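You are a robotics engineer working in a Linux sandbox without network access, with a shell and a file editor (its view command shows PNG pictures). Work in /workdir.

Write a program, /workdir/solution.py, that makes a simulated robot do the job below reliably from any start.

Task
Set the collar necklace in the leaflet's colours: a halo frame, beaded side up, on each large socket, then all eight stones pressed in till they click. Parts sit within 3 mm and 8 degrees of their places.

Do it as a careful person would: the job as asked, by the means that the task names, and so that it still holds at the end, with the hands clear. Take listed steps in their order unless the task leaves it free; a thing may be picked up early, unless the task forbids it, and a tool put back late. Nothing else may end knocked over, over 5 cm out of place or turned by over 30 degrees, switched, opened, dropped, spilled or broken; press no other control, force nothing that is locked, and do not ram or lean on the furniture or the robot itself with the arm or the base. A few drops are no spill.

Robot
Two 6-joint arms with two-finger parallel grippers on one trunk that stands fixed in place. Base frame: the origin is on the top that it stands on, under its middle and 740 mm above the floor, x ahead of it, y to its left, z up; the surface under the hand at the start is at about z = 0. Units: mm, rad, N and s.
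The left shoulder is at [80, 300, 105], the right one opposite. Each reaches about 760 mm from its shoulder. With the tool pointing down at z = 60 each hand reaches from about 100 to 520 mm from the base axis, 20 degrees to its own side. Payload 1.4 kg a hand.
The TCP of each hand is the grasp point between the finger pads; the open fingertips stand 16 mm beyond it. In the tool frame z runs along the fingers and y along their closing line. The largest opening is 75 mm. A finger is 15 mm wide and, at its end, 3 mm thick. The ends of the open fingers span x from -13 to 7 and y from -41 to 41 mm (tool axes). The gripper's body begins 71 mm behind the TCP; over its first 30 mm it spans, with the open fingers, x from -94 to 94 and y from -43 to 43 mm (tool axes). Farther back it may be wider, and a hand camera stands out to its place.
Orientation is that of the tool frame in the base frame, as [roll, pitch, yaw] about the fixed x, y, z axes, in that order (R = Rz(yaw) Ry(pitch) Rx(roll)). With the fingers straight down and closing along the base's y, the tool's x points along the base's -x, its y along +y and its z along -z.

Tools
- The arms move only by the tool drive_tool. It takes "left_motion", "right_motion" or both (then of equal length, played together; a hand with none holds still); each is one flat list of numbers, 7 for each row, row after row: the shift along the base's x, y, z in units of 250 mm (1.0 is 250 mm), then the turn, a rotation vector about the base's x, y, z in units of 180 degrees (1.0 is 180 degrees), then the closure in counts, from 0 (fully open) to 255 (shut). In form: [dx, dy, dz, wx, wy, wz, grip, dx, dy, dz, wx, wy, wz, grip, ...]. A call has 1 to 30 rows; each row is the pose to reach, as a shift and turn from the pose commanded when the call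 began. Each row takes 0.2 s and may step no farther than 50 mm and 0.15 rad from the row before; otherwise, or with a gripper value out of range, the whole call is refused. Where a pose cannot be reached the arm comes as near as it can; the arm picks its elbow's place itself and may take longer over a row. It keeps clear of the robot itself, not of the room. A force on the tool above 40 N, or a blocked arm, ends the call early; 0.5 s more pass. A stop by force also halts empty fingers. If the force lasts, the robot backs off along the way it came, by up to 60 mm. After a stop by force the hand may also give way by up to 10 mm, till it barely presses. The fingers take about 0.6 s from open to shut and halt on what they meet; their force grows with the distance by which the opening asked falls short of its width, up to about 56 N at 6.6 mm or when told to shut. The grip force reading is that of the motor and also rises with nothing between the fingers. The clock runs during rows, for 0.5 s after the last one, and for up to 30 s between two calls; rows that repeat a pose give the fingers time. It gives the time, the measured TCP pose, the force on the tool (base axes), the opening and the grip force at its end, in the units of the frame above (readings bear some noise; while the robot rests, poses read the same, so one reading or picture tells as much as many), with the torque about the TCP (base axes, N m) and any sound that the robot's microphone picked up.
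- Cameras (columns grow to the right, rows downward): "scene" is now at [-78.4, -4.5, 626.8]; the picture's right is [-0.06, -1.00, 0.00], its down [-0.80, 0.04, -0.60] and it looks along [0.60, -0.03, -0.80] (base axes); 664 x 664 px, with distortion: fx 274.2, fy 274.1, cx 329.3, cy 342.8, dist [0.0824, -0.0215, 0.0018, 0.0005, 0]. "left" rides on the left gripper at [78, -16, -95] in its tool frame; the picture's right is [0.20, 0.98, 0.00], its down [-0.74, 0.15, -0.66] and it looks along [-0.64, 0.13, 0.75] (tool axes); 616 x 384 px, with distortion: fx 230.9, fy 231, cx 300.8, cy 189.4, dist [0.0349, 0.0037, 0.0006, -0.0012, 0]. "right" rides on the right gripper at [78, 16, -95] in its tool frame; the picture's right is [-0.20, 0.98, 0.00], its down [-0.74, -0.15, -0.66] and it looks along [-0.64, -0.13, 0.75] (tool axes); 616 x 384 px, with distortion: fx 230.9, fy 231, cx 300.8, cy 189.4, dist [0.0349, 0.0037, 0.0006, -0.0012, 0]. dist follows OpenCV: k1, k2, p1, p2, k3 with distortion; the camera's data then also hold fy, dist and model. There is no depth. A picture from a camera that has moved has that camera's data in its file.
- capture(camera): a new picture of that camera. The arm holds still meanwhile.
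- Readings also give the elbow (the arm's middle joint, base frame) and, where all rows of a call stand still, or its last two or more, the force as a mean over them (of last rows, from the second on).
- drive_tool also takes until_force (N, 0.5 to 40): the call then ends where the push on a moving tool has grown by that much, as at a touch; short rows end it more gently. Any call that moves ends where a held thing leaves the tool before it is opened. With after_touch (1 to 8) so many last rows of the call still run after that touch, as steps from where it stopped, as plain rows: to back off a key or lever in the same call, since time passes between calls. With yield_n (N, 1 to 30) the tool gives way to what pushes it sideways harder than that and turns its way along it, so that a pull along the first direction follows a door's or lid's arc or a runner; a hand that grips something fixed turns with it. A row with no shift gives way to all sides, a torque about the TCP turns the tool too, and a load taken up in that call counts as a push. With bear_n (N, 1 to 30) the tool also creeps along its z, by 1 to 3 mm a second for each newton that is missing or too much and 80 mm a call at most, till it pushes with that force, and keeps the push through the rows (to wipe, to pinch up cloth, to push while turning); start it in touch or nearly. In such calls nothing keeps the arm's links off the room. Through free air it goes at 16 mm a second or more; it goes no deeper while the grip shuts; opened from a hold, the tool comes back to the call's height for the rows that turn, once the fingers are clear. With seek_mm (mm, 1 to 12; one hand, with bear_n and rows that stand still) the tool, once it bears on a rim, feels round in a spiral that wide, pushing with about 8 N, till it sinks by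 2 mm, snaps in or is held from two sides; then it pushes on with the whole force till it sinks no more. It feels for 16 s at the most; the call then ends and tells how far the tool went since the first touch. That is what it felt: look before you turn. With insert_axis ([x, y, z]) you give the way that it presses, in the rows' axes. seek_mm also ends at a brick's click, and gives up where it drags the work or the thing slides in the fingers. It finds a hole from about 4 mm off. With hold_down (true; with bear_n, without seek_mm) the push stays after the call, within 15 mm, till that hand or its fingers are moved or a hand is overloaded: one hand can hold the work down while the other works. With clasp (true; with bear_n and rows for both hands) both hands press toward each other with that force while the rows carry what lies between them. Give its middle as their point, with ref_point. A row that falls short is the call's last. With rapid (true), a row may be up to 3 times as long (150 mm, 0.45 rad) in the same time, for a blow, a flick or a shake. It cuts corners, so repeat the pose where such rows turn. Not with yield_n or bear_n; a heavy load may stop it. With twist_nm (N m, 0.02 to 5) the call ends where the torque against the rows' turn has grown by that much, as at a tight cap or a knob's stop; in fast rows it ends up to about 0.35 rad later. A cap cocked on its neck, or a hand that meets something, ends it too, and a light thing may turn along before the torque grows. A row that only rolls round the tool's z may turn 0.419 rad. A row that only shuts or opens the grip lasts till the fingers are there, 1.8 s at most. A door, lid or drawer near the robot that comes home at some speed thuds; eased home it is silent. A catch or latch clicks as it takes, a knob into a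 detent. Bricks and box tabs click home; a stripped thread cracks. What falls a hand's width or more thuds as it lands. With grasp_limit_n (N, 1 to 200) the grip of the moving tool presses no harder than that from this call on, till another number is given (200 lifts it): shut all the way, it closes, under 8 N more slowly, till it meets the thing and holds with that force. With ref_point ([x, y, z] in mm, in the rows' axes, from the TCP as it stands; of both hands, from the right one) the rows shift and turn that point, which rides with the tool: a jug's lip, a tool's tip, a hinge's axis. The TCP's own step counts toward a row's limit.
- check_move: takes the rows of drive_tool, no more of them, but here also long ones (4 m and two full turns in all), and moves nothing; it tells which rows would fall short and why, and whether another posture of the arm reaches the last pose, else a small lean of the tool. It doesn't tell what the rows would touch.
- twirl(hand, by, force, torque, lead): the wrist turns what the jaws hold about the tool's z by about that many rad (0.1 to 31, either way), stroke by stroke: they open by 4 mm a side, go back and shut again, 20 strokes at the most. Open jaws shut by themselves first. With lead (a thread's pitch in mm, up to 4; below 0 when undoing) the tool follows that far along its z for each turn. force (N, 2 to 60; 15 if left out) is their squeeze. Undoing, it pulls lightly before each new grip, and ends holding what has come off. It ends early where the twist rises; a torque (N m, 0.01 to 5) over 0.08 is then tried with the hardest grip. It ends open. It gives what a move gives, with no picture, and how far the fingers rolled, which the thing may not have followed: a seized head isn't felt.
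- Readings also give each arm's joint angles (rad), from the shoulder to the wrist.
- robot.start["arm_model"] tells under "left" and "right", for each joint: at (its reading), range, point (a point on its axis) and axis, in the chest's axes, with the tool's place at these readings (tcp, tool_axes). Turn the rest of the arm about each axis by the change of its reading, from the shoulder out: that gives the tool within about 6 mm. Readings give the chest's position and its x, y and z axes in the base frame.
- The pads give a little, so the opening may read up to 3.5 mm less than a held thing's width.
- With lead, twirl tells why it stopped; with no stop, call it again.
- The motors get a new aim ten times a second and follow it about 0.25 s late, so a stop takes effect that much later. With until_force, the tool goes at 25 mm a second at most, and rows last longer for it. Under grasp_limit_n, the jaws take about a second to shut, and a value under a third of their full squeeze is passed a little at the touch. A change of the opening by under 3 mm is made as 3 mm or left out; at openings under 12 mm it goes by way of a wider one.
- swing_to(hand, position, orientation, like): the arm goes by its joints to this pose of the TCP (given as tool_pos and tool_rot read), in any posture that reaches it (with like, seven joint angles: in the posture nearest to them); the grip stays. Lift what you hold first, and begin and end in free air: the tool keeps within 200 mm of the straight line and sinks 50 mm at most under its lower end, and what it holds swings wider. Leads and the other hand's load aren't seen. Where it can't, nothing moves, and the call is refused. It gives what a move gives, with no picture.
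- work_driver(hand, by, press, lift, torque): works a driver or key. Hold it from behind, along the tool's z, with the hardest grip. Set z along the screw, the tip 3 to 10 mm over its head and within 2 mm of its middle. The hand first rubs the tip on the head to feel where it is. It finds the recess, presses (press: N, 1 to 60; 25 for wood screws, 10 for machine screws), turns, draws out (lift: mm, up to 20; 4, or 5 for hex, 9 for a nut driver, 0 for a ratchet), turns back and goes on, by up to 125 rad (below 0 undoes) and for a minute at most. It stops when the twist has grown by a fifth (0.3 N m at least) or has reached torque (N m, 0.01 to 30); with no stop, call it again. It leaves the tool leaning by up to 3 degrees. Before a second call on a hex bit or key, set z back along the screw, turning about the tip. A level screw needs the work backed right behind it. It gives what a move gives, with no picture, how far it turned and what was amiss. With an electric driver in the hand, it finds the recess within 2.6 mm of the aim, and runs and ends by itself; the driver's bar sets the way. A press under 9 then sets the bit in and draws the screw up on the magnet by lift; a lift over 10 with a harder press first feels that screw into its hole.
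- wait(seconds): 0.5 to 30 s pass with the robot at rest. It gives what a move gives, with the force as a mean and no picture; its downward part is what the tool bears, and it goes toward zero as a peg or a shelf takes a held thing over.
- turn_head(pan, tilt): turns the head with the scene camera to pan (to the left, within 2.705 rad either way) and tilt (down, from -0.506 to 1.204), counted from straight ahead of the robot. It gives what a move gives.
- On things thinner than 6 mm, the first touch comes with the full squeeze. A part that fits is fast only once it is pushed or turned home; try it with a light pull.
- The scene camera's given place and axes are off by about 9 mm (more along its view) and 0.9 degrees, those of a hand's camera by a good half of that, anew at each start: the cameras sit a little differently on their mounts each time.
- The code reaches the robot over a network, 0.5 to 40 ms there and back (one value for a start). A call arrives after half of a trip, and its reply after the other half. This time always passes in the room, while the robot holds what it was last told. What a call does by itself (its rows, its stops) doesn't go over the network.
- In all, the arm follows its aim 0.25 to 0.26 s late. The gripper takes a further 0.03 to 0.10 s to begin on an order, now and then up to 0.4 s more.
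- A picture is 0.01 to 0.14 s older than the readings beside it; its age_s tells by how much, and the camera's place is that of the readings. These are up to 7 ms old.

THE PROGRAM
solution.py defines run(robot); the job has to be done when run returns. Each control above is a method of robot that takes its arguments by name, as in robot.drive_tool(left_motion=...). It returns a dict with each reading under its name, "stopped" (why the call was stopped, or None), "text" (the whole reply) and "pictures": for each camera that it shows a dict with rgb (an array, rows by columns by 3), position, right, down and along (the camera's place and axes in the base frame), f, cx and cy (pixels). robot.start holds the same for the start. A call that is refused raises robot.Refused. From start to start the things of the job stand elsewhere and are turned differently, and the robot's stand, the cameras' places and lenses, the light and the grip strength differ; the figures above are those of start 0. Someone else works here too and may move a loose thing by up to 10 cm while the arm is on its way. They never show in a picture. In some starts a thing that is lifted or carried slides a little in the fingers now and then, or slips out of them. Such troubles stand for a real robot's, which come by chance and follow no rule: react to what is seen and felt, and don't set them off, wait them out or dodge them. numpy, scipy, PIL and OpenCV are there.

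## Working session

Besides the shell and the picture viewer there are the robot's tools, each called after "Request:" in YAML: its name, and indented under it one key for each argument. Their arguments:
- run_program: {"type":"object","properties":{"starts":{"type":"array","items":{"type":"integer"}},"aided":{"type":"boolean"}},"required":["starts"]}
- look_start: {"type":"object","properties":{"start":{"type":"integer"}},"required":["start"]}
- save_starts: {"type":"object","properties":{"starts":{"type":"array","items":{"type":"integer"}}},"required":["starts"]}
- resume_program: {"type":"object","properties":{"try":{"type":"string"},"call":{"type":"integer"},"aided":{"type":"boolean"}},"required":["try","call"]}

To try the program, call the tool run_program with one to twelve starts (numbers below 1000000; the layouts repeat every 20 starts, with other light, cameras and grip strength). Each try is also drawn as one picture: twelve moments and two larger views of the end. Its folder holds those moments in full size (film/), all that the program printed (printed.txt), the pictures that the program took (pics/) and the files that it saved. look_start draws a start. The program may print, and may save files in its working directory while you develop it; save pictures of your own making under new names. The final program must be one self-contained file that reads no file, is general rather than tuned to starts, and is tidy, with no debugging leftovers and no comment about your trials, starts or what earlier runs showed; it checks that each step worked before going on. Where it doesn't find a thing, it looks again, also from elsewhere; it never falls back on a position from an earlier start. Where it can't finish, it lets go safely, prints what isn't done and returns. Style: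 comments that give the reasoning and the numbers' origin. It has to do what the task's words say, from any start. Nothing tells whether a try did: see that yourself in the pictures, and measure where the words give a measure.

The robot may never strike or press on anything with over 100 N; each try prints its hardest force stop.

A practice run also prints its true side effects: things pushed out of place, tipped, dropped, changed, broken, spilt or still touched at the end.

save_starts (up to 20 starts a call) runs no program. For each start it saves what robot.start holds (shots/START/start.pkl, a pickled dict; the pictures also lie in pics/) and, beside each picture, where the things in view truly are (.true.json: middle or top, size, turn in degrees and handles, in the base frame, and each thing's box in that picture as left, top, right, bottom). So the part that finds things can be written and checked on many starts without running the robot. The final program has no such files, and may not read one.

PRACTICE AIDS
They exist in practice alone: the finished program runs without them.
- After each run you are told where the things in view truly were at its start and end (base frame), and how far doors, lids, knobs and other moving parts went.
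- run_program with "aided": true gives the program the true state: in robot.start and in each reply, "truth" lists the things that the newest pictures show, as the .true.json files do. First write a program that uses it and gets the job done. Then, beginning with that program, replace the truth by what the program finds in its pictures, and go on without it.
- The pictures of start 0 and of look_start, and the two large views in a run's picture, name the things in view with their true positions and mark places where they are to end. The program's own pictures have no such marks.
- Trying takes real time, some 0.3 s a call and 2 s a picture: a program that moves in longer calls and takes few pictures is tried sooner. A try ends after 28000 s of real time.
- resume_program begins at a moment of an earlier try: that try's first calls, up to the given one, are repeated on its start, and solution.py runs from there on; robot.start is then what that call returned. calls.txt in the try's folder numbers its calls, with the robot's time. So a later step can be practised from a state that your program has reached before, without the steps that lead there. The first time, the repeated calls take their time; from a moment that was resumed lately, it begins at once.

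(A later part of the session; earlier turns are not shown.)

```bash
cd /workdir && cat src/80_hands.py
```

```text
# ----------------------------------------------------------- picking and placing

# Leaning by -50 degrees the hand meets the table with its camera, by +37 with its fingers' roots.
LEANS = np.array([-48, -44, -38, -30, -20, -10, 0, 10, 20, 26, 31, 35]) * DEG
FINE_YAWS = np.arange(-180, 180, 5) * DEG
CLEARANCE = 9.0            # by which the fingers open wider than a part
RAKE = 50.0                # by which a part that can't be gripped is pushed along
# Where room is short the hand stands aside, as far as its 12 mm pads allow, or opens less: cost, shift, clearance.
STANCES = sorted((cost + more, aside, clearance) for cost, aside in ((0, 0), (1, -2.7), (1.5, 2.3), (2.5, -5))
                 for more, clearance in ((0, CLEARANCE), (1.5, 5.0)))


@dataclass
class Grip:
    arm: Arm
    R: np.ndarray          # the tool's axes
    point: np.ndarray      # where in the tool's frame the part's middle is to be
    opening: float


def span(part):
    """The opening that clears a part."""
    return 2 * part.shape.radius + CLEARANCE


def pitch_of(axis, yaw):
    """How far an axis leans towards yaw."""
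    return np.arctan2(axis @ heading(yaw), axis[2])


def wrapped(angle):
    return (angle + np.pi) % (2 * np.pi) - np.pi


def tilt_cost(tilt):
    """The cost of letting go of a stone at that tilt, by the turns that it will still need.

    From its centre of mass: under 12 degrees it stands up, under 65 it comes to rest on stud and
    rim, under 97 on its rim, and beyond that on its dome.
    """
    return np.interp(abs(wrapped(tilt)) / DEG, (0, 8, 14, 35, 55, 88, 97, 110), (0, 1, 4, 4, 5.5, 7, 10, 20))


def righted(R, axis):
    """R turned the shortest way till axis, given in its frame, points up."""
    turn = np.cross(R @ axis, UP)
    return rot(unit(turn) * tilt_of(R @ axis)) @ R


class Hands(Stock):
    """Taking parts up and setting them down."""

    def arm_cost(self, arm, T):
        """The cost of working at a pose, for the arm and for its camera."""
        yaw = np.arctan2(-T[0, 1], T[1, 1])
        return self.blindness(T[:3, 3], yaw) + self.strain(arm, T) + self.strain(arm, raised(T, CARRY_Z)) / 10

    def work_cost(self, ground, arm, T, opening):
        """The cost of a pose at which the fingers open to let go."""
        cost = ground.crowding(arm, T, opening - CLEARANCE, opening)
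        return cost if np.isinf(cost) else cost + self.arm_cost(arm, T)

    def grip_at(self, ground, part, arm, R):
        """The cost and the best grip on a part's rim with the tool's axes R."""
        # The tips reach 1.4 mm past the middle of a rim that is in line with them, and so stay clear
        # of a frame under the stone; a rim that lies across them needs twice that. They are longer
        # on the camera's side, so the part is taken a little towards it.
        bite = 2.0 if part.shape is FRAME else 1.4 + 1.4 * abs(part.axis @ R[:, 0])
        width, least, best = 2 * part.shape.radius, np.inf, None
        for cost, aside, clearance in STANCES:
            if cost >= least:
                break
            point = TIP + [1.7 + aside, 0, 0.2 * aside - bite]
            fingers = apply(placed(R, part.middle, point), finger_cloud(width, width + clearance))
            lift = max((ground.support(fingers) - fingers[:, 2]).max() + 0.2, 0)
            if lift < bite:
                grip = Grip(arm, R, point - lift * R[2], width + clearance)
                cost += 1.5 * lift + ground.crowding(arm, placed(R, part.middle, grip.point), width, grip.opening)
                if cost < least:
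                    least, best = cost, grip
        return least + (self.arm_cost(arm, placed(R, part.middle, best.point)) if best else 0), best

    def plan_grip(self, part, extra):
        """The cost and the best grip on a part, given extra(arm, yaw, lean) as the cost of what is to follow."""
        ground, options = self.ground(without=part), []
        for yaw, lean in product(FINE_YAWS, LEANS):
            R = down(yaw, lean)
            # The pads turn a part square to them only if it is nearly so; else it can just be moved.
            askew = abs(np.arcsin(part.axis @ R[:, 1]))
            for arm in self.arms:
                cost = min((askew / (9 * DEG)) ** 2, 6 + 3 * askew) + abs(lean) / (20 * DEG) + extra(arm, yaw, lean)
                options.append((cost + 0.3 * (arm not in self.out), (arm, placed(R, part.middle), span(part))))
        cost, option = self.cheapest(options, lambda arm, T, _: self.grip_at(ground, part, arm, T[:3, :3])[0])
        grip = option and self.grip_at(ground, part, option[0], option[1][:3, :3])[1]
        note('grip',part,cost,option and (option[0].side,round(np.arctan2(-grip.R[0,1],grip.R[1,1])/DEG),round(np.arcsin(grip.R[2,0])/DEG),round(float(grip.point[0]),1),round(float(16.9-grip.point[2]),1),round(grip.opening-2*part.shape.radius)))  #dbg
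        return cost, grip

    def plan_seat(self, arm, held, k):
        """The cost and the tool's axes with which arm best sets a held part on socket k."""
        ground, goal = self.ground(), self.seated(k, held.shape, held.colour).centre
        options = [(0.0, (arm, placed(righted(down(yaw), held.axis), goal, held.centre), span(held))) for yaw in YAWS]
        cost, option = self.cheapest(options, partial(self.work_cost, ground))
        return cost, option and option[1][:3, :3]

    def steer(self, arm, point, target, tolerance, look=None):
        """Bring a point of the tool to target(), and check by the camera (by look, if given).

        The tolerance is along the camera's heading, along the closing line and in height. Each
        trim lands about 0.7 mm at random, so it takes some tries, and the later ones may be less good.
        """
        seen, blocked, far, short = False, 0, 0, 0.0
        for tries in range(28):
            T = arm.tool
            miss, side = target() + short * UP - apply(T, point), unit(T[:3, 1] * [1, 1, 0])
            off = norm(np.array([np.cross(side, UP), side, UP]) @ miss / tolerance)
            if off < 1.2 + max(tries - 8, 0) / 7:
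                if seen:
                    note('steer',tries,miss)  #dbg
                    return
                (look or self.look)(arm)
                seen = True
                continue
            seen, far = False, far + (norm(miss) > 5)
            if far > 4:
                break
            if norm(miss) > 5:
                arm.move(shifted(T, miss), pace=6)
            else:
                arm.trim(point, miss)
            sunk = (apply(T, point) - apply(arm.tool, point))[2]
            blocked += miss[2] < -0.4 and sunk < -0.3 * miss[2] and arm.straining
            if blocked == 2:
                # The hand stands on something. A little short of the aim will do, more won't.
                arm.relax()
                blocked, short = 0, (apply(arm.tool, point) - target())[2] + 0.3
                note('blocked',short,arm.reply[arm.side+'_contact_force'])  #dbg
                if short > 2.3:
                    raise Trouble(f"the {arm.side} hand meets something {short:.1f} mm over its aim")
        raise Trouble(f"the {arm.side} hand stays {norm(miss):.1f} mm off its aim")

    def sight(self, arm, part, doubt=1.0):
        """Find a part again in a new picture, where errors of the hand's place cancel."""
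        patch = Patch(self.look(arm), part.middle)
        found = fit_part(part, [patch], patch.shifts(doubt * np.array([1, 1, 0.35])), rounds=8)
        note('sight',found.centre-part.centre,found.score,part.score)  #dbg
        if found.score < 0.05 or norm(found.centre - part.centre) > 2.5 * doubt:
            self.loose.remove(part)
            raise Trouble(f"the {part} isn't where it was")
        part.centre = found.centre

    def gauge(self, arm):
        """Measure the held part's place between the fingers, which centre it but may let it slide."""
        if arm.empty:
            raise Trouble(f"the {self.held} isn't between the fingers")
        view = copy(self.look(arm))
        view.T = arm.mount
        patch = Patch(view, self.held.middle)
        found = fit_part(self.held, [patch], patch.shifts((1.5, 0.3, 0.5)), rounds=9)
        free = fit_part(found, [patch], patch.shifts((1, 0.5, 0.5)), [(0, 0.2, 0)])  #dbg
        note('gauge',found.centre,found.centre-self.held.centre,found.score,'w',arm.opening,'free',free.centre-found.centre,np.cross(found.axis,free.axis)/DEG,free.score)  #dbg
        self.held = found

    def pick(self, part, grip):
        arm = grip.arm
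        self.tag = 'pick'  #dbg
        over = part.top + 5 - apply(placed(grip.R, part.middle, grip.point), finger_cloud(0, 0))[:, 2].min()
        self.travel(arm, placed(grip.R, part.middle + (over + 3) * UP, grip.point), grip.opening)
        self.sight(arm, part, 2.0)
        self.steer(arm, grip.point, lambda: part.middle + over * UP, (1.5, 1.2, 3))
        arm.move(placed(grip.R, part.middle + 2.5 * UP, grip.point), pace=5)
        self.sight(arm, part)
        # A stone on its stud tips if one finger reaches it much before the other.
        self.steer(arm, grip.point, lambda: part.middle, (1.5, 0.8 if part.shape is FRAME else 0.45, 0.5),
                   lambda arm: self.sight(arm, part))
        held = part.moved(np.linalg.inv(arm.tool))
        arm.close()
        self.loose.remove(part)
        axis = unit(held.axis * [1, abs(held.axis[1]) > np.sin(20 * DEG), 1])
        self.held = replace(held, axis=axis, centre=held.middle * [1, 0, 1] + axis * part.shape.rim / 2)
        self.gauge(arm)
        self.lift(arm, 6)
        self.gauge(arm)

    def let_go(self, arm):
        """Take the push off, open the fingers and draw them up. Gives the part as it was left."""
        arm.send([arm.q + np.clip(arm.order - arm.q, -FRICTION / 2, FRICTION / 2)] * 2)
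        part, self.held = self.held.moved(arm.tool), None
        arm.release(span(part))
        self.lift(arm, 5)
        return part

    def set_down(self, arm, k):
        """Stand the held part on a free spot of the mat, handy for socket k; as upright as the hand can lean."""
        ground, held = self.ground(), self.held
        self.tag = 'down'  #dbg
        fitter = min(self.arms, key=lambda a: norm(a.foot - self.socket(k)))
        spots = grid_points(range(-120, 111, 10), range(-220, 221, 10)) * [1, 1, 0] + BOARD_Z * UP
        spots = spots[ground.height(spots, int(held.shape.radius) + 12) <= BOARD_Z]
        spots = spots[norm(spots[:, None] - apply(flat_pose(*self.collar), SOCKETS)).min(1) > 45]
        costs = (sum(np.maximum(np.abs(norm(spots - a.foot) - 300) - 50, 0) / 40 for a in (arm, fitter))
                 + norm(spots - self.socket(2)) / 200 + 0.5 * (ground.height(spots, 32) > BOARD_Z))
        needed, hull = -pitch_of(down(0) @ held.axis, 0), held.hull
        options = []
        for cost, spot in sorted(zip(costs, spots), key=lambda pair: pair[0])[:60:5]:
            for lean in {np.clip(needed, min(most, 0), max(most, 0)) for most in LEANS}:
                for yaw in YAWS[::2]:
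                    R = down(yaw, lean)
                    options.append((cost + tilt_cost(tilt_of(R @ held.axis)) + abs(lean) / (40 * DEG),
                                    (arm, placed(R, spot, hull[np.argmin(hull @ R[2])]), span(held))))
        cost, option = self.cheapest(options, partial(self.work_cost, ground))
        if option is None:
            raise Trouble(f"there is no room to set the {held} down")
        R = option[1][:3, :3]
        lowest = hull[np.argmin(hull @ R[2])]
        spot = apply(option[1], lowest)
        note('down',spot,cost,needed/DEG,tilt_of(R@held.axis)/DEG)  #dbg
        self.travel(arm, placed(R, spot + 8 * UP, lowest))
        self.gauge(arm)
        self.steer(arm, lowest, lambda: spot + 2 * UP, (4, 4, 1.2))
        arm.lower(lowest, 5)
        self.look(arm)
        note('touch',apply(arm.tool,lowest)-spot)  #dbg
        self.loose.append(self.let_go(arm))

    def plan_rake(self, part):
        """The cost and the best push that takes a part into the open: arm, first pose, opening, last pose.

        With the far pad of a wide open hand, the hand itself is over the part's goal from the start.
        Shut fingers can also lean sideways, which lets the other arm reach across.
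        """
        ground, options = self.ground(without=part), []
        floor, radius = ground.support(part.middle), part.shape.radius
        margin = max(m for m in range(int(radius)) if ground.height(part.middle, m) <= floor + 1 or m == 0)
        styles = [(66, 0)] + [(0, roll * DEG) for roll in (-26, -13, 0, 13, 26)]
        for yaw, side in product(FINE_YAWS, (1, -1)):
            way = side * heading(yaw + np.pi / 2)
            # The way must be free and not lead towards the robot; its end should be clear of walls and handy.
            goal = part.middle + (RAKE - 5) * way
            if (ground.height(part.middle + np.outer(np.arange(5, RAKE + 6, 5), way), margin).max() > floor + 1
                    or norm(self.pillars - goal).min() < min(norm(self.pillars - part.middle).min(), 170)):
                continue
            handy = abs(min(norm(goal - arm.foot) for arm in self.arms) - 300) / 30
            handy += sum(ground.height(goal, room) > floor + 1 for room in (12, 20)) + 9 * (not ground.open(goal))
            for (opening, roll), lean, aside in product(styles, LEANS[2:-1], (1, -2, -5, -8)):
                # The finger comes down 5 mm behind the part; shut fingers are 6 mm thick.
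                tip = part.middle + ((opening / 2 or -3) - radius - 5) * way
                tip[2] = floor + 2.5 + 6 * abs(np.sin(lean)) + 3 * abs(np.sin(roll))
                first = placed(rot(roll * heading(yaw)) @ down(yaw, lean), tip, TIP + [aside, 0, 0])
                cost = handy + (abs(lean) + abs(roll)) / (20 * DEG) + (aside / 6) ** 2
                options += [(cost, (arm, first, opening, shifted(first, RAKE * way))) for arm in self.arms]

        def room(arm, first, opening, last):
            cost = 0.0
            for T in (first, (first + last) / 2, last):
                cost += ground.crowding(arm, T, opening, opening) / 2 if np.isfinite(cost) else 0
            return cost if np.isinf(cost) else cost + self.arm_cost(arm, first) + self.strain(arm, last) / 2

        return self.cheapest(options, room)

    def rake(self, part, arm, first, opening, last):
        """Push a part along. It may roll, so it has to be looked for afterwards."""
        self.tag = 'rake'  #dbg
        note('rake',arm.side,apply(first,TIP),apply(last,TIP),first[:3,2],opening)  #dbg
        self.travel(arm, raised(first, part.top + 10), opening)
        self.steer(arm, TIP, lambda: apply(raised(first, part.top + 6), TIP), (1.2, 1.2, 3))
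        self.steer(arm, TIP, lambda: apply(first, TIP), (1.2, 2, 0.8))
        # Should the part still be here afterwards, then this push has failed.
        self.failures.append(self.attempt)
        self.loose.remove(part)
        self.last_seen = part.centre + (last - first)[:3, 3]
        arm.move(last, pace=4)
        self.lift(arm, 6)

    def aim(self, arm, k, foot, offset, tolerance):
        """Hold foot just over socket k, where the shoulder's arc will take it down to the socket's middle."""
        arc = arm.levers(foot)[:, 1]
        self.steer(arm, foot, lambda: self.socket(k) + offset + 1.5 * UP + 3 * arc / arc[2] * [1, 1, 0], tolerance)

    def carry(self, arm, k):
        """Take the held part over socket k, after a look at what is there."""
        # The pads give by up to 3.5 mm.
        if not -4.5 < arm.opening - 2 * self.held.shape.radius < 1.0:
            raise Trouble(f"the fingers are {arm.opening:.1f} mm apart, so they don't hold the {self.held} by its rim")
        R = self.plan_seat(arm, self.held, k)[1]
        if R is None:
            raise Trouble(f"the {arm.side} hand has no room at socket {k + 1}")
        self.tag = 'seat'  #dbg
        if self.held.shape is LARGE:
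            # With the hand a little past it, the camera sees the frame clear of the stone.
            past = placed(R, self.socket(k) + 14 * UP - 22 * unit(R[:, 0] * [1, 1, 0]), self.held.foot)
            self.travel(arm, past if np.isfinite(self.work_cost(self.ground(), arm, past, span(self.held)))
                        else placed(R, self.socket(k) + 35 * UP, self.held.foot))
            self.check_frames([self.look(arm)], [k])
        self.travel(arm, placed(R, self.socket(k) + 12 * UP, self.held.foot))
        self.gauge(arm)

    def check_frames(self, views, sockets):
        """Make sure that the frames on these sockets still lie there, as far as the views show them."""
        ground = Ground(self.collar, [])
        for k in sockets:
            place = self.seated(k, FRAME, None).centre
            frame = recognise_frame(views, place, ground)
            if best_views(views, place) and not (frame and norm((frame.centre - place)[:2]) < 3.5):
                self.last_seen = place
                raise Trouble(f"the {self.frames.pop(k)} frame doesn't lie on socket {k + 1}")

    def find_socket(self, arm, k, rim, least):
        """Let the held part down on socket k, trying to and fro, till its foot is least under the socket's top.

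        rim is the foot's height there when it has missed. One camera can't tell a part that has slid
        out of the fingers from one that has slid along them, but a stop above rim does.
        """
        ahead, clicks = unit(-arm.tool[:3, 0] * [1, 1, 0]), arm.clicks
        for offset in (0, 0, 1.2, -1.2, 0, 2.2, -2.2):
            foot = self.held.foot
            self.aim(arm, k, foot, offset * ahead, (0.5, 0.5, 1.0))
            arm.lower(foot, 8.5)
            self.gauge(arm)
            place = apply(arm.tool, self.held.foot) - self.socket(k)
            note('frame down' if self.held.shape is FRAME else 'stud down',k,offset,place)  #dbg
            if arm.clicks > clicks or place[2] < -least and norm(place[:2]) < 2.5:
                return
            sight = self.held.middle - arm.mount[:3, 3]
            self.held.centre -= sight / (arm.tool[:3, :3] @ sight)[2] * np.clip(place[2] - rim - 0.6, 0, 1.5)
            arm.move(placed(arm.tool[:3, :3], self.socket(k) + 4 * UP, self.held.foot), pace=4)
        raise Trouble(f"the {self.held} doesn't find socket {k + 1}")

    def seat_frame(self, arm, k):
        """Lay the held frame over socket k. Its hole leaves 1.8 mm all round; the plate lies 3.7 mm lower."""
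        self.carry(arm, k)
        self.find_socket(arm, k, 0.0, 1.9)
        self.frames[k] = self.let_go(arm).colour
        self.check_frames([self.look(arm)], [k])

    def seat_stone(self, arm, k):
        """Set the held stone's stud into the funnel of socket k and press till it clicks."""
        self.carry(arm, k)
        clicks = arm.clicks
        # A stud's round tip stops 0.7 mm under the socket's top on its rim, and 2.6 mm in its funnel.
        self.find_socket(arm, k, -0.7, 1.6)
        if arm.clicks == clicks:
            arm.press(self.held.foot, (12, 18, 22))
        colour, shape = self.held.colour, self.held.shape
        self.clicked[k] = arm.clicks > clicks
        if self.clicked[k]:
            self.stones[k] = colour
        self.let_go(arm)
        if not self.clicked[k]:
            # Held a little askew or too deep, a stone doesn't go home; let go, it can right itself.
            self.loose.append(Part(shape, colour, self.socket(k) + (shape.foot - 2.8) * UP, UP))
            self.press_home(self.loose[-1], k)

    def press_home(self, stone, k):
        """Press on the dome of a stone that stands in socket k with the shut fingertips."""
        ground, crown = self.ground(without=stone), stone.centre + stone.shape.dome * UP
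        self.tag = 'top'  #dbg
        options = [(abs(lean) / 8 + 0.6 * (arm not in self.out), (arm, placed(down(yaw, lean * DEG), crown), span(stone)))
                   for arm in self.arms for yaw in YAWS for lean in (0, -10, 10)]
        chosen = self.cheapest(options, partial(self.work_cost, ground))[1]
        if chosen is None:
            raise Trouble(f"no hand reaches socket {k + 1}")
        arm, T, opening = chosen
        self.travel(arm, raised(T, crown[2] + 8), opening)
        self.sight(arm, stone)
        if norm((stone.centre - self.socket(k))[:2]) > 2.5:
            raise Trouble(f"the {stone} doesn't stand in socket {k + 1}")
        arm.set_fingers(0)
        clicks = arm.clicks
        self.aim(arm, k, TIP, (crown[2] - SOCKET_Z + 1) * UP, (1.0, 0.7, 1.0))
        arm.lower(TIP, 7)
        note('top down',apply(arm.tool,TIP)-crown)  #dbg
        arm.press(TIP, (12, 18, 24, 30))
        self.clicked[k] = arm.clicks > clicks
        if not self.clicked[k]:
            raise Trouble(f"the {stone} doesn't click into socket {k + 1}")
        self.loose.remove(stone)
        self.stones[k] = stone.colour
        self.lift(arm, 5)
```

```bash
cd /workdir && cat src/90_job.py; cat dev/tail.py; cat dev/build.py
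```

```text
# ------------------------------------------------------------------- the job

TRIES = 16            # grips on parts of one colour without filling a socket; an overturned stone takes four
SETBACKS = 40


class Job(Hands):
    """Deciding what to do next."""

    def __init__(self, robot):
        super().__init__(robot)
        self.colours = None       # of the frames and of the stones, from the leaflet
        self.tries = Counter()    # by colour, since a socket was last filled with it
        self.presses = Counter()  # by socket, since a stone was last taken out of it
        self.unfound = 0          # how many parts the last search left missing
        self.checked = set()      # the sockets that have had their last look
        self.stuck = 0            # tries at setting down what the hand holds

    def wanted(self):
        """The sockets to fill, with their colours; for stones only once no frame is left to be laid."""
        frames = [(k, colour) for k, colour in enumerate(self.colours[0]) if k not in self.frames]
        stones = [(k, colour) for k, colour in enumerate(self.colours[1])
                  if k not in self.stones and (k >= 5 or k in self.frames)]
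        frames, stones = ([(k, colour) for k, colour in places if self.tries[colour] < TRIES]
                          for places in (frames, stones))
        return frames or stones

    def socket_under(self, part):
        """The empty socket of its colour in which a loose part stands already, if there is one."""
        done, colours = (self.frames, self.colours[0]) if part.shape is FRAME else (self.stones, self.colours[1])
        for k, colour in enumerate(colours):
            if k not in done and colour == part.colour and (part.shape is not LARGE or k in self.frames):
                off = part.centre - self.seated(k, part.shape, colour).centre
                height, tilt = (1.2, 6) if part.shape is FRAME else (3.0, 15)
                if norm(off[:2]) < 2.3 and abs(off[2]) < height and tilt_of(part.axis) < tilt * DEG:
                    return k
        return None

    def in_the_way(self, part):
        """Whether a part lies where another one, or the fingers round it, must go."""
        if self.socket_under(part) is not None:
            return False
        return any(norm((part.centre - self.socket(k))[:2]) < part.shape.radius + (12 if k in self.frames or k >= 5 else 22)
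                   for k in range(8) if k not in self.stones)

    def next_task(self):
        """The part to take next and its socket, which is None if it is only to be moved or turned over."""
        for part in self.loose:
            if self.tries[part.colour] < TRIES and (part.colour is None or self.in_the_way(part)):
                return part, None
        # Parts of one colour go to their sockets without crossing over; what has failed often waits.
        wanted = self.wanted()
        costs = np.reshape([[norm(p.centre - self.socket(k)) ** 2 + 1e7 * (p.colour != colour) for p in self.loose]
                            for k, colour in wanted], (len(wanted), len(self.loose)))
        tasks = [(self.loose[column], wanted[row][0]) for row, column in zip(*linear_sum_assignment(costs))
                 if costs[row, column] < 1e7]
        return min(tasks, default=(None, None),
                   key=lambda task: self.tries[task[0].colour] // 8 + self.failures_at(task[0]) // 2)

    def failures_at(self, part):
        return sum(norm(T[:2, 3] - part.centre[:2]) < 40 for _, T in self.failures)

    def handle(self, part, k):
        """Take a part one step on: to its socket if one grip does it, else upright to a handy spot."""
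        self.last_seen = part.centre
        if not on_post(part):
            found = self.inspect(part)
            self.loose.remove(part)
            if found is None:
                raise Trouble(f"the {part} isn't where it was")
            self.loose.append(found)
            if found.colour != part.colour:
                return
            part = found
        note('== handle',part,part.centre,tilt_of(part.axis)/DEG,'->',k)  #dbg
        under = self.socket_under(part)
        if under is not None:
            if part.shape is FRAME or self.clicked.get(under):
                self.loose.remove(part)
                (self.frames if part.shape is FRAME else self.stones)[under] = part.colour
                return
            self.presses[under] = (self.presses[under] + 1) % 3
            if self.presses[under]:
                return self.press_home(part, under)
            k = None
        if k is not None and tilt_of(part.axis) < 8 * DEG:
            seats = {}

            def seating(arm, yaw, lean):
                if abs(lean) > (11 if part.shape is FRAME else 21) * DEG:
                    return np.inf
                if (arm, lean) not in seats:
                    axis = down(0, lean)[2]
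                    held = replace(part, axis=axis, centre=TIP + [1.7, 0, -1.4] + axis * part.shape.rim / 2)
                    seats[arm, lean] = self.plan_seat(arm, held, k)[0]
                return seats[arm, lean]

            cost, grip = self.plan_grip(part, seating)
            if cost < 9:
                self.pick(part, grip)
                return (self.seat_frame if part.shape is FRAME else self.seat_stone)(grip.arm, k)

        def righting(arm, yaw, lean):
            needed = wrapped(lean - pitch_of(part.axis, yaw))
            return min(tilt_cost(last - needed) + abs(last) / (25 * DEG)
                       for last in (0, np.clip(needed, LEANS[1], LEANS[-2]), np.clip(needed, LEANS[0], LEANS[-1])))

        cost, grip = self.plan_grip(part, righting)
        # Wedged between a wall and the arm's own foot, a part has to be pushed into the open first.
        cost -= 0.6 * tilt_cost(tilt_of(part.axis))
        if cost > 7.5:
            effort, push = self.plan_rake(part)
            note('rake?',effort,cost)  #dbg
            if effort < cost + 5:
                return self.rake(part, *push)
        if grip is None:
            self.attempt = None, pose(p=part.centre)
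            raise Trouble(f"no hand can get at the {part}")
        self.pick(part, grip)
        self.set_down(grip.arm, 2 if k is None else k)

    def unload(self):
        """Set down what a setback has left in the hand; failing that, let go of it just over the ground."""
        arm = self.out[0]
        self.last_seen = apply(arm.tool, self.held.centre)
        self.stuck += 1
        if not arm.empty and self.stuck < 3:
            self.set_down(arm, 2)
        else:
            if not arm.empty and self.stuck < 4:
                hull = self.held.moved(arm.tool).hull
                arm.move(shifted(arm.tool, min(self.ground().depth(hull) + 2, 0) * UP), pace=5)
            self.let_go(arm)
        self.stuck = 0

    def look_over(self):
        """Check the finished sockets. A stone that doesn't show there counts as missing again."""
        sockets = sorted(set(self.stones) - self.checked)
        self.checked.update(sockets)
        self.tag = 'check'  #dbg
        views, ground = self.survey([self.socket(k) for k in sockets]), Ground(self.collar, [])
        for k in sockets:
            stone = self.seated(k, LARGE if k < 5 else MINI, self.stones[k])
            found = recognise_stone(views, stone.middle, ground)
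            note('check',k,found and (str(found),found.centre-stone.centre,round(tilt_of(found.axis)/DEG),round(float(found.score),2)))  #dbg
            if not (found and found.colour == stone.colour and found.score > 0.1 and norm(found.centre - stone.centre) < 3):
                print(f"The {stone} doesn't show in socket {k + 1}.")
                self.last_seen = stone.centre
                del self.stones[k]

    def step(self):
        """Do the next thing; False once nothing is left that could be done."""
        if self.held:
            self.unload()
        if self.lost:
            self.overview()
        if sum(self.missing.values()) > self.unfound:
            self.take_stock(self.last_seen)
        self.unfound = sum(self.missing.values())
        self.colours = self.colours or self.pattern()
        part, k = self.next_task()
        if part:
            done = len(self.frames) + len(self.stones)
            self.tries[part.colour] += 1
            self.handle(part, k)
            if len(self.frames) + len(self.stones) > done:
                self.tries[part.colour] = 0
        elif self.wanted():
            # What is wanted isn't at hand: search again from other sides, and doubt what no socket wants.
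            for colour in {colour for _, colour in self.wanted()}:
                self.tries[colour] += 4
            surplus = Counter(p.colour for p in self.parts) - Counter(sum(self.colours, []))
            self.loose, self.unfound = [p for p in self.loose if p.colour not in surplus], 0
            raise Trouble("a part is missing")
        elif set(self.stones) - self.checked:
            self.look_over()
        else:
            return False
        return True

    def retire(self):
        """Leave the hands empty and clear of the work."""
        if self.held:
            self.unload()
        for arm in list(self.out):
            self.park(arm)

    def persist(self, action, patience):
        """Repeat action while it gives True or fails, up to so many setbacks."""
        while patience:
            try:
                if not action():
                    return
            except (Trouble, self.robot.Refused, np.linalg.LinAlgError) as trouble:
                print(f"Setback: {trouble}.")
                note('!! ',trouble)  #dbg
                patience -= 1
                self.failures += filter(None, [self.attempt])
                for arm in self.out:
                    arm.relax()

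    def report(self):
        undone = [f"the frame on socket {k + 1}" for k in range(5) if k not in self.frames]
        undone += [f"the stone in socket {k + 1}" for k in range(8) if k not in self.stones]
        print(f"Not done: {', '.join(undone)}." if undone else "All five frames are laid and all eight stones have clicked.")


def run(robot):
    job = Job(robot)
    job.persist(job.step, SETBACKS)
    job.persist(job.retire, 5)
    job.report()

import pickle as _pk, time as _tm, traceback as _tb
np.set_printoptions(precision=2,suppress=True,linewidth=200)
_NOTES=[];_LOG=[];_EV=[]
def note(*a):
    s=' '.join(f'{x:.2f}' if isinstance(x,(float,np.floating)) else str(x) for x in a);_NOTES.append(f'[{len(_LOG)}] '+s)
    if globals().get('_ECHO'): print(_NOTES[-1])
def event(kind,**k):
    import copy
    _EV.append((len(_LOG),kind,copy.deepcopy(k)))
class _Spy:
    def __init__(s,r): s._r=r;s.start=r.start;s.Refused=r.Refused;s.truth=r.start.get('truth')
    def __getattr__(s,n):
        def f(**k):
            r=getattr(s._r,n)(**k);c=dict(r)
            if r.get('pictures'): c['pictures']={h:{**P,'rgb':cv2.imencode('.png',np.asarray(P['rgb']))[1]} for h,P in r['pictures'].items()}
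            if r.get('truth'): s.truth=r['truth']
            _LOG.append((n,k,c));return r
        return f
_run=globals().get('run')
def run(robot):
    t=_tm.time()
    try: _run(_Spy(robot))
    except Exception: note(_tb.format_exc());print(_tb.format_exc()[-900:])
    finally:
        _pk.dump((robot.start,_LOG),open('log.pkl','wb'));open('notes.txt','w').write('\n'.join(_NOTES)+'\n');_pk.dump(_EV,open('ev.pkl','wb'))
        print('calls',len(_LOG),'real s',round(_tm.time()-t),'cpu',round(_tm.process_time()))
import sys,glob,re
src=''.join(open(f).read() for f in sorted(glob.glob('/workdir/src/*.py')))
mode=sys.argv[1] if len(sys.argv)>1 else 'dev'
if mode=='final':
    src=''.join(l for l in src.splitlines(True) if not l.rstrip().endswith('#dbg'))
    open('/workdir/solution.py','w').write(src.rstrip()+'\n')
else:
    tail=open('/workdir/dev/tail.py').read()
    open('/workdir/dev/sol.py','w').write(src+tail)
    if mode!='lib': open('/workdir/solution.py','w').write(src+(open(mode).read() if mode!='dev' else '')+tail)
```

```bash
cd /workdir && ls runs | tail -8; ls runs/032* | head -20; grep -h "overturned" runs/032*/*262*/notes.txt | cut -c1-260 | head -30; grep -h "inspect overturned" runs/0[123]*/*/notes.txt | cut -c1-200 | head -40
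```

```text
032_start274
032_start275
032_start276
032_start278
032_start279
033_start263
034_start268
035_start273
runs/032_start262:
calls.txt
ev.pkl
film
film.png
log.pkl
notes.txt
pics
printed.txt
solution.py

runs/032_start263:
calls.txt
ev.pkl
film
film.png
log.pkl
notes.txt
pics
printed.txtgrep: runs/032*/*262*/notes.txt: No such file or directory
grep: runs/0[123]*/*/notes.txt: No such file or directory
```

```bash
cd /workdir && grep -h "overturned\|!!" runs/032_start262/notes.txt | cut -c1-220 | head -30; echo; grep "inspect .*-> ('overturned" runs/0[123]*/notes.txt | cut -c1-200 | head -40
```

```text
[505] !!  the teal large stone isn't where it was
[519] candidate overturned mini stone [81.09 24.93 12.12] 155.94 0.47 1
[536] inspect overturned mini stone [81.09 24.93 12.12] -> ('white mini stone', array([82.64, 25.4 , 17.22]), 90, 0.12)
[565] inspect white mini stone [ 85.23 -28.52  15.94] -> ('overturned mini stone', array([ 83.94, -28.33,  15.5 ]), 108, 0.15)
[576] inspect white mini stone [-18.71  65.05  19.13] -> ('overturned mini stone', array([-20.06,  65.6 ,  13.63]), 144, 0.33)
[640] candidate overturned mini stone [-18.12  68.93  13.59] 147.86 0.40 3
[640] candidate overturned large stone [13.65 79.57 12.42] 171.00 0.59 4
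[640] candidate overturned mini stone [ 83.68 -25.99  14.37] 118.81 0.44 1
[651] inspect overturned large stone [13.65 79.57 12.42] -> ('overturned large stone', array([13.78, 79.42, 12.42]), 171, 0.55)
[688] inspect overturned mini stone [-18.12  68.93  13.59] -> ('overturned mini stone', array([-19.96,  68.75,  13.44]), 152, 0.29)
[688] stock teal large stone[ -72. -167.   17.]0 red mini stone[ 2. -8. 17.]0 pink large stone[ 61. -90.  17.]0 purple large stone[ 22. -70.  17.]0 pink large stone[21. 17. 17.]0 overturned large stone[14. 79. 12.]171 wh
[695] inspect overturned large stone [13.78 79.42 12.42] -> ('overturned large stone', array([13.71, 79.55, 12.42]), 171, 0.58)
[695] == handle overturned large stone [13.71 79.55 12.42] 171.00 -> None
[695] grip overturned large stone 13.58 ('right', -45, 31, 1.2, 2.3, 9)
[739] inspect overturned mini stone [-19.96  68.75  13.44] -> ('overturned mini stone', array([-17.53,  66.71,  16.15]), 113, 0.24)
[739] == handle overturned mini stone [-17.53  66.71  16.15] 113.24 -> None
[739] grip overturned mini stone 8.44 ('left', -5, 10, 1.2, 2.8, 9)
[761] !!  the overturned mini stone isn't between the fingers
[780] candidate overturned mini stone [-19.64  69.02  13.71] 143.33 0.41 3
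[780] candidate overturned mini stone [ 34.93 -24.84  12.88] 128.91 0.30 2
[780] candidate overturned mini stone [-41.12 137.74  14.74] 158.35 0.59 1
[803] inspect overturned mini stone [-41.12 137.74  14.74] -> ('overturned mini stone', array([-36.08, 134.96,  10.38]), 174, 0.52)
[818] inspect overturned mini stone [ 34.93 -24.84  12.88] -> ('overturned large stone', array([ 42.13, -24.35,  12.42]), 171, 0.55)
[827] inspect white mini stone [43.26 68.11 16.01] -> ('overturned mini stone', array([41.89, 66.41, 15.14]), 126, 0.18)
[847] inspect overturned mini stone [-19.64  69.02  13.71] -> ('overturned mini stone', array([-20.04,  68.88,  13.49]), 150, 0.29)
[847] stock teal large stone[ -72. -167.   17.]0 pink large stone[ 61. -90.  17.]0 purple large stone[ 22. -70.  17.]0 white mini stone[-141. -112.   21.]0 red mini stone[ 1. -9. 16.]35 pink large stone[20. 17. 17.]0 ove
[854] inspect overturned large stone [ 42.13 -24.35  12.42] -> ('overturned large stone', array([ 42.64, -24.48,  12.42]), 171, 0.57)
[854] == handle overturned large stone [ 42.64 -24.48  12.42] 171.00 -> None
[854] grip overturned large stone 13.45 ('left', 45, 35, 1.2, 2.3, 9)
[894] inspect overturned mini stone [-20.04  68.88  13.49] -> ('overturned mini stone', array([-20.15,  69.05,  13.59]), 147, 0.23)

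runs/015_start7/notes.txt:[58] inspect white mini stone [-128.07  197.46   16.75] -> ('overturned mini stone', array([-127.37,  197.31,   11.61]), 172, 0.49)
runs/016_start10/notes.txt:[591] inspect overturned large stone [-1.77  9.61 12.41] -> ('overturned large stone', array([-1.83,  9.73, 12.32]), 174, 0.53)
runs/016_start10/notes.txt:[598] inspect overturned large stone [-1.83  9.73 12.32] -> ('overturned large stone', array([-1.98, 10.41, 12.72]), 162, 0.45)
runs/016_start10/notes.txt:[659] inspect overturned large stone [-68.28  87.66  11.9 ] -> ('overturned large stone', array([-67.22,  86.38,  12.45]), 174, 0.55)
runs/016_start10/notes.txt:[666] inspect overturned large stone [-67.22  86.38  12.45] -> ('overturned large stone', array([-67.69,  86.21,  12.84]), 173, 0.58)
runs/016_start16/notes.txt:[53] inspect overturned mini stone [-106.76   34.75   10.92] -> ('overturned mini stone', array([-107.6 ,   34.74,   11.47]), 176, 0.49)
runs/016_start16/notes.txt:[67] inspect overturned mini stone [-62.57 120.94  11.28] -> ('overturned mini stone', array([-62.31, 120.75,  11.23]), 178, 0.48)
runs/016_start16/notes.txt:[76] inspect overturned mini stone [-107.6    34.74   11.47] -> ('overturned mini stone', array([-107.44,   34.66,   11.45]), 175, 0.46)
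runs/016_start16/notes.txt:[101] inspect overturned mini stone [-62.31 120.75  11.23] -> ('overturned mini stone', array([-62.36, 120.73,  11.45]), 176, 0.52)
runs/016_start16/notes.txt:[186] inspect overturned mini stone [20.35 -7.7  11.02] -> ('overturned mini stone', array([19.16, -7.28, 11.18]), 169, 0.5)
runs/016_start16/notes.txt:[205] inspect overturned mini stone [-107.21   34.94   11.45] -> ('overturned mini stone', array([-107.3 ,   34.88,   11.23]), 177, 0.51)
runs/016_start16/notes.txt:[262] inspect overturned mini stone [19.16 -7.28 11.18] -> ('overturned mini stone', array([19.83, -7.6 , 11.15]), 165, 0.63)
runs/016_start16/notes.txt:[323] inspect overturned mini stone [19.76 -7.39 10.99] -> ('overturned mini stone', array([19.78, -7.66, 11.15]), 165, 0.5)
runs/016_start16/notes.txt:[382] inspect overturned mini stone [19.19 -7.92 11.48] -> ('overturned mini stone', array([19.26, -7.8 , 10.76]), 170, 0.53)
runs/016_start16/notes.txt:[402] inspect overturned mini stone [19.26 -7.8  10.76] -> ('overturned mini stone', array([18.95, -7.33, 10.58]), 171, 0.47)
runs/016_start16/notes.txt:[433] inspect overturned mini stone [18.99 -7.53 10.58] -> ('overturned mini stone', array([19.25, -8.37, 12.44]), 153, 0.47)
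runs/016_start16/notes.txt:[475] inspect overturned mini stone [19.72 -9.63 12.44] -> ('overturned mini stone', array([23.67, -7.87, 12.08]), 151, 0.54)
runs/016_start16/notes.txt:[499] inspect overturned mini stone [23.98 -7.38 11.59] -> ('overturned mini stone', array([23.83, -8.56, 10.51]), 175, 0.51)
runs/016_start16/notes.txt:[517] inspect overturned mini stone [23.83 -8.56 10.51] -> ('overturned mini stone', array([23.92, -7.23, 10.73]), 164, 0.55)
runs/016_start16/notes.txt:[555] inspect overturned mini stone [24.36 -7.95 10.73] -> ('overturned mini stone', array([23.86, -7.77, 11.55]), 169, 0.45)
runs/016_start18/notes.txt:[52] inspect white mini stone [84.31 47.7  16.75] -> ('overturned mini stone', array([85.07, 49.24, 11.33]), 172, 0.32)
runs/016_start18/notes.txt:[68] inspect white mini stone [-48.56 282.71   8.75] -> ('overturned mini stone', array([-49.18, 282.58,   3.67]), 173, 0.44)
runs/016_start18/notes.txt:[132] inspect overturned mini stone [85.07 49.24 11.33] -> ('overturned mini stone', array([84.51, 48.42, 11.31]), 178, 0.4)
runs/016_start18/notes.txt:[201] inspect overturned mini stone [-117.78  -84.78   11.49] -> ('overturned mini stone', array([-117.99,  -84.59,   11.44]), 171, 0.44)
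runs/016_start18/notes.txt:[297] inspect overturned mini stone [-117.51  -84.8    11.59] -> ('overturned mini stone', array([-117.86,  -84.65,   11.47]), 175, 0.45)
runs/016_start18/notes.txt:[305] inspect white mini stone [-49.15 282.75   8.75] -> ('overturned mini stone', array([-49.16, 282.82,   3.45]), 175, 0.44)
runs/016_start18/notes.txt:[313] inspect overturned mini stone [-117.86  -84.65   11.47] -> ('overturned mini stone', array([-117.83,  -84.43,   11.07]), 167, 0.45)
runs/016_start18/notes.txt:[352] inspect overturned mini stone [-49.16 282.82   3.45] -> ('overturned mini stone', array([-49.42, 282.32,   3.32]), 171, 0.46)
runs/016_start18/notes.txt:[401] inspect overturned mini stone [-48.19 283.92   3.32] -> ('overturned mini stone', array([-49.39, 282.82,   3.54]), 174, 0.44)
runs/016_start18/notes.txt:[428] inspect overturned mini stone [-49.19 282.08   3.64] -> ('overturned mini stone', array([-49.82, 282.82,   3.54]), 172, 0.44)
runs/016_start18/notes.txt:[434] inspect overturned mini stone [-49.82 282.82   3.54] -> ('overturned mini stone', array([-49.45, 283.36,   3.55]), 171, 0.44)
runs/016_start18/notes.txt:[1033] inspect white mini stone [-97.85  82.    19.25] -> ('overturned mini stone', array([-97.75,  82.88,  12.12]), 154, 0.53)
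runs/016_start18/notes.txt:[1046] inspect white mini stone [-97.66  84.94  16.22] -> ('overturned mini stone', array([-97.81,  82.73,  12.09]), 152, 0.53)
runs/016_start18/notes.txt:[1135] inspect white mini stone [-111.32   78.54   16.47] -> ('overturned mini stone', array([-109.53,   79.25,   11.93]), 172, 0.53)
runs/016_start18/notes.txt:[1141] inspect overturned mini stone [-109.53   79.25   11.93] -> ('overturned mini stone', array([-109.88,   78.73,   12.19]), 176, 0.65)
runs/016_start18/notes.txt:[1193] inspect overturned mini stone [-70.09 -87.72  15.68] -> ('overturned mini stone', array([-68.67, -95.01,  13.81]), 110, 0.15)
runs/017_start7/notes.txt:[58] inspect white mini stone [-128.03  197.39   16.75] -> ('overturned mini stone', array([-127.37,  196.95,   11.56]), 176, 0.57)
runs/019_start215/notes.txt:[66] inspect overturned large stone [-174.98   48.72    4.42] -> ('overturned large stone', array([-174.63,   49.41,    5.54]), 158, 0.66)
runs/019_start215/notes.txt:[115] inspect overturned large stone [-174.63   49.41    5.54] -> ('overturned large stone', array([-174.57,   48.95,    5.32]), 158, 0.69)
runs/019_start216/notes.txt:[47] inspect overturned mini stone [-62.3  121.09  11.04] -> ('overturned mini stone', array([-62.05, 121.3 ,  11.04]), 171, 0.61)
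```

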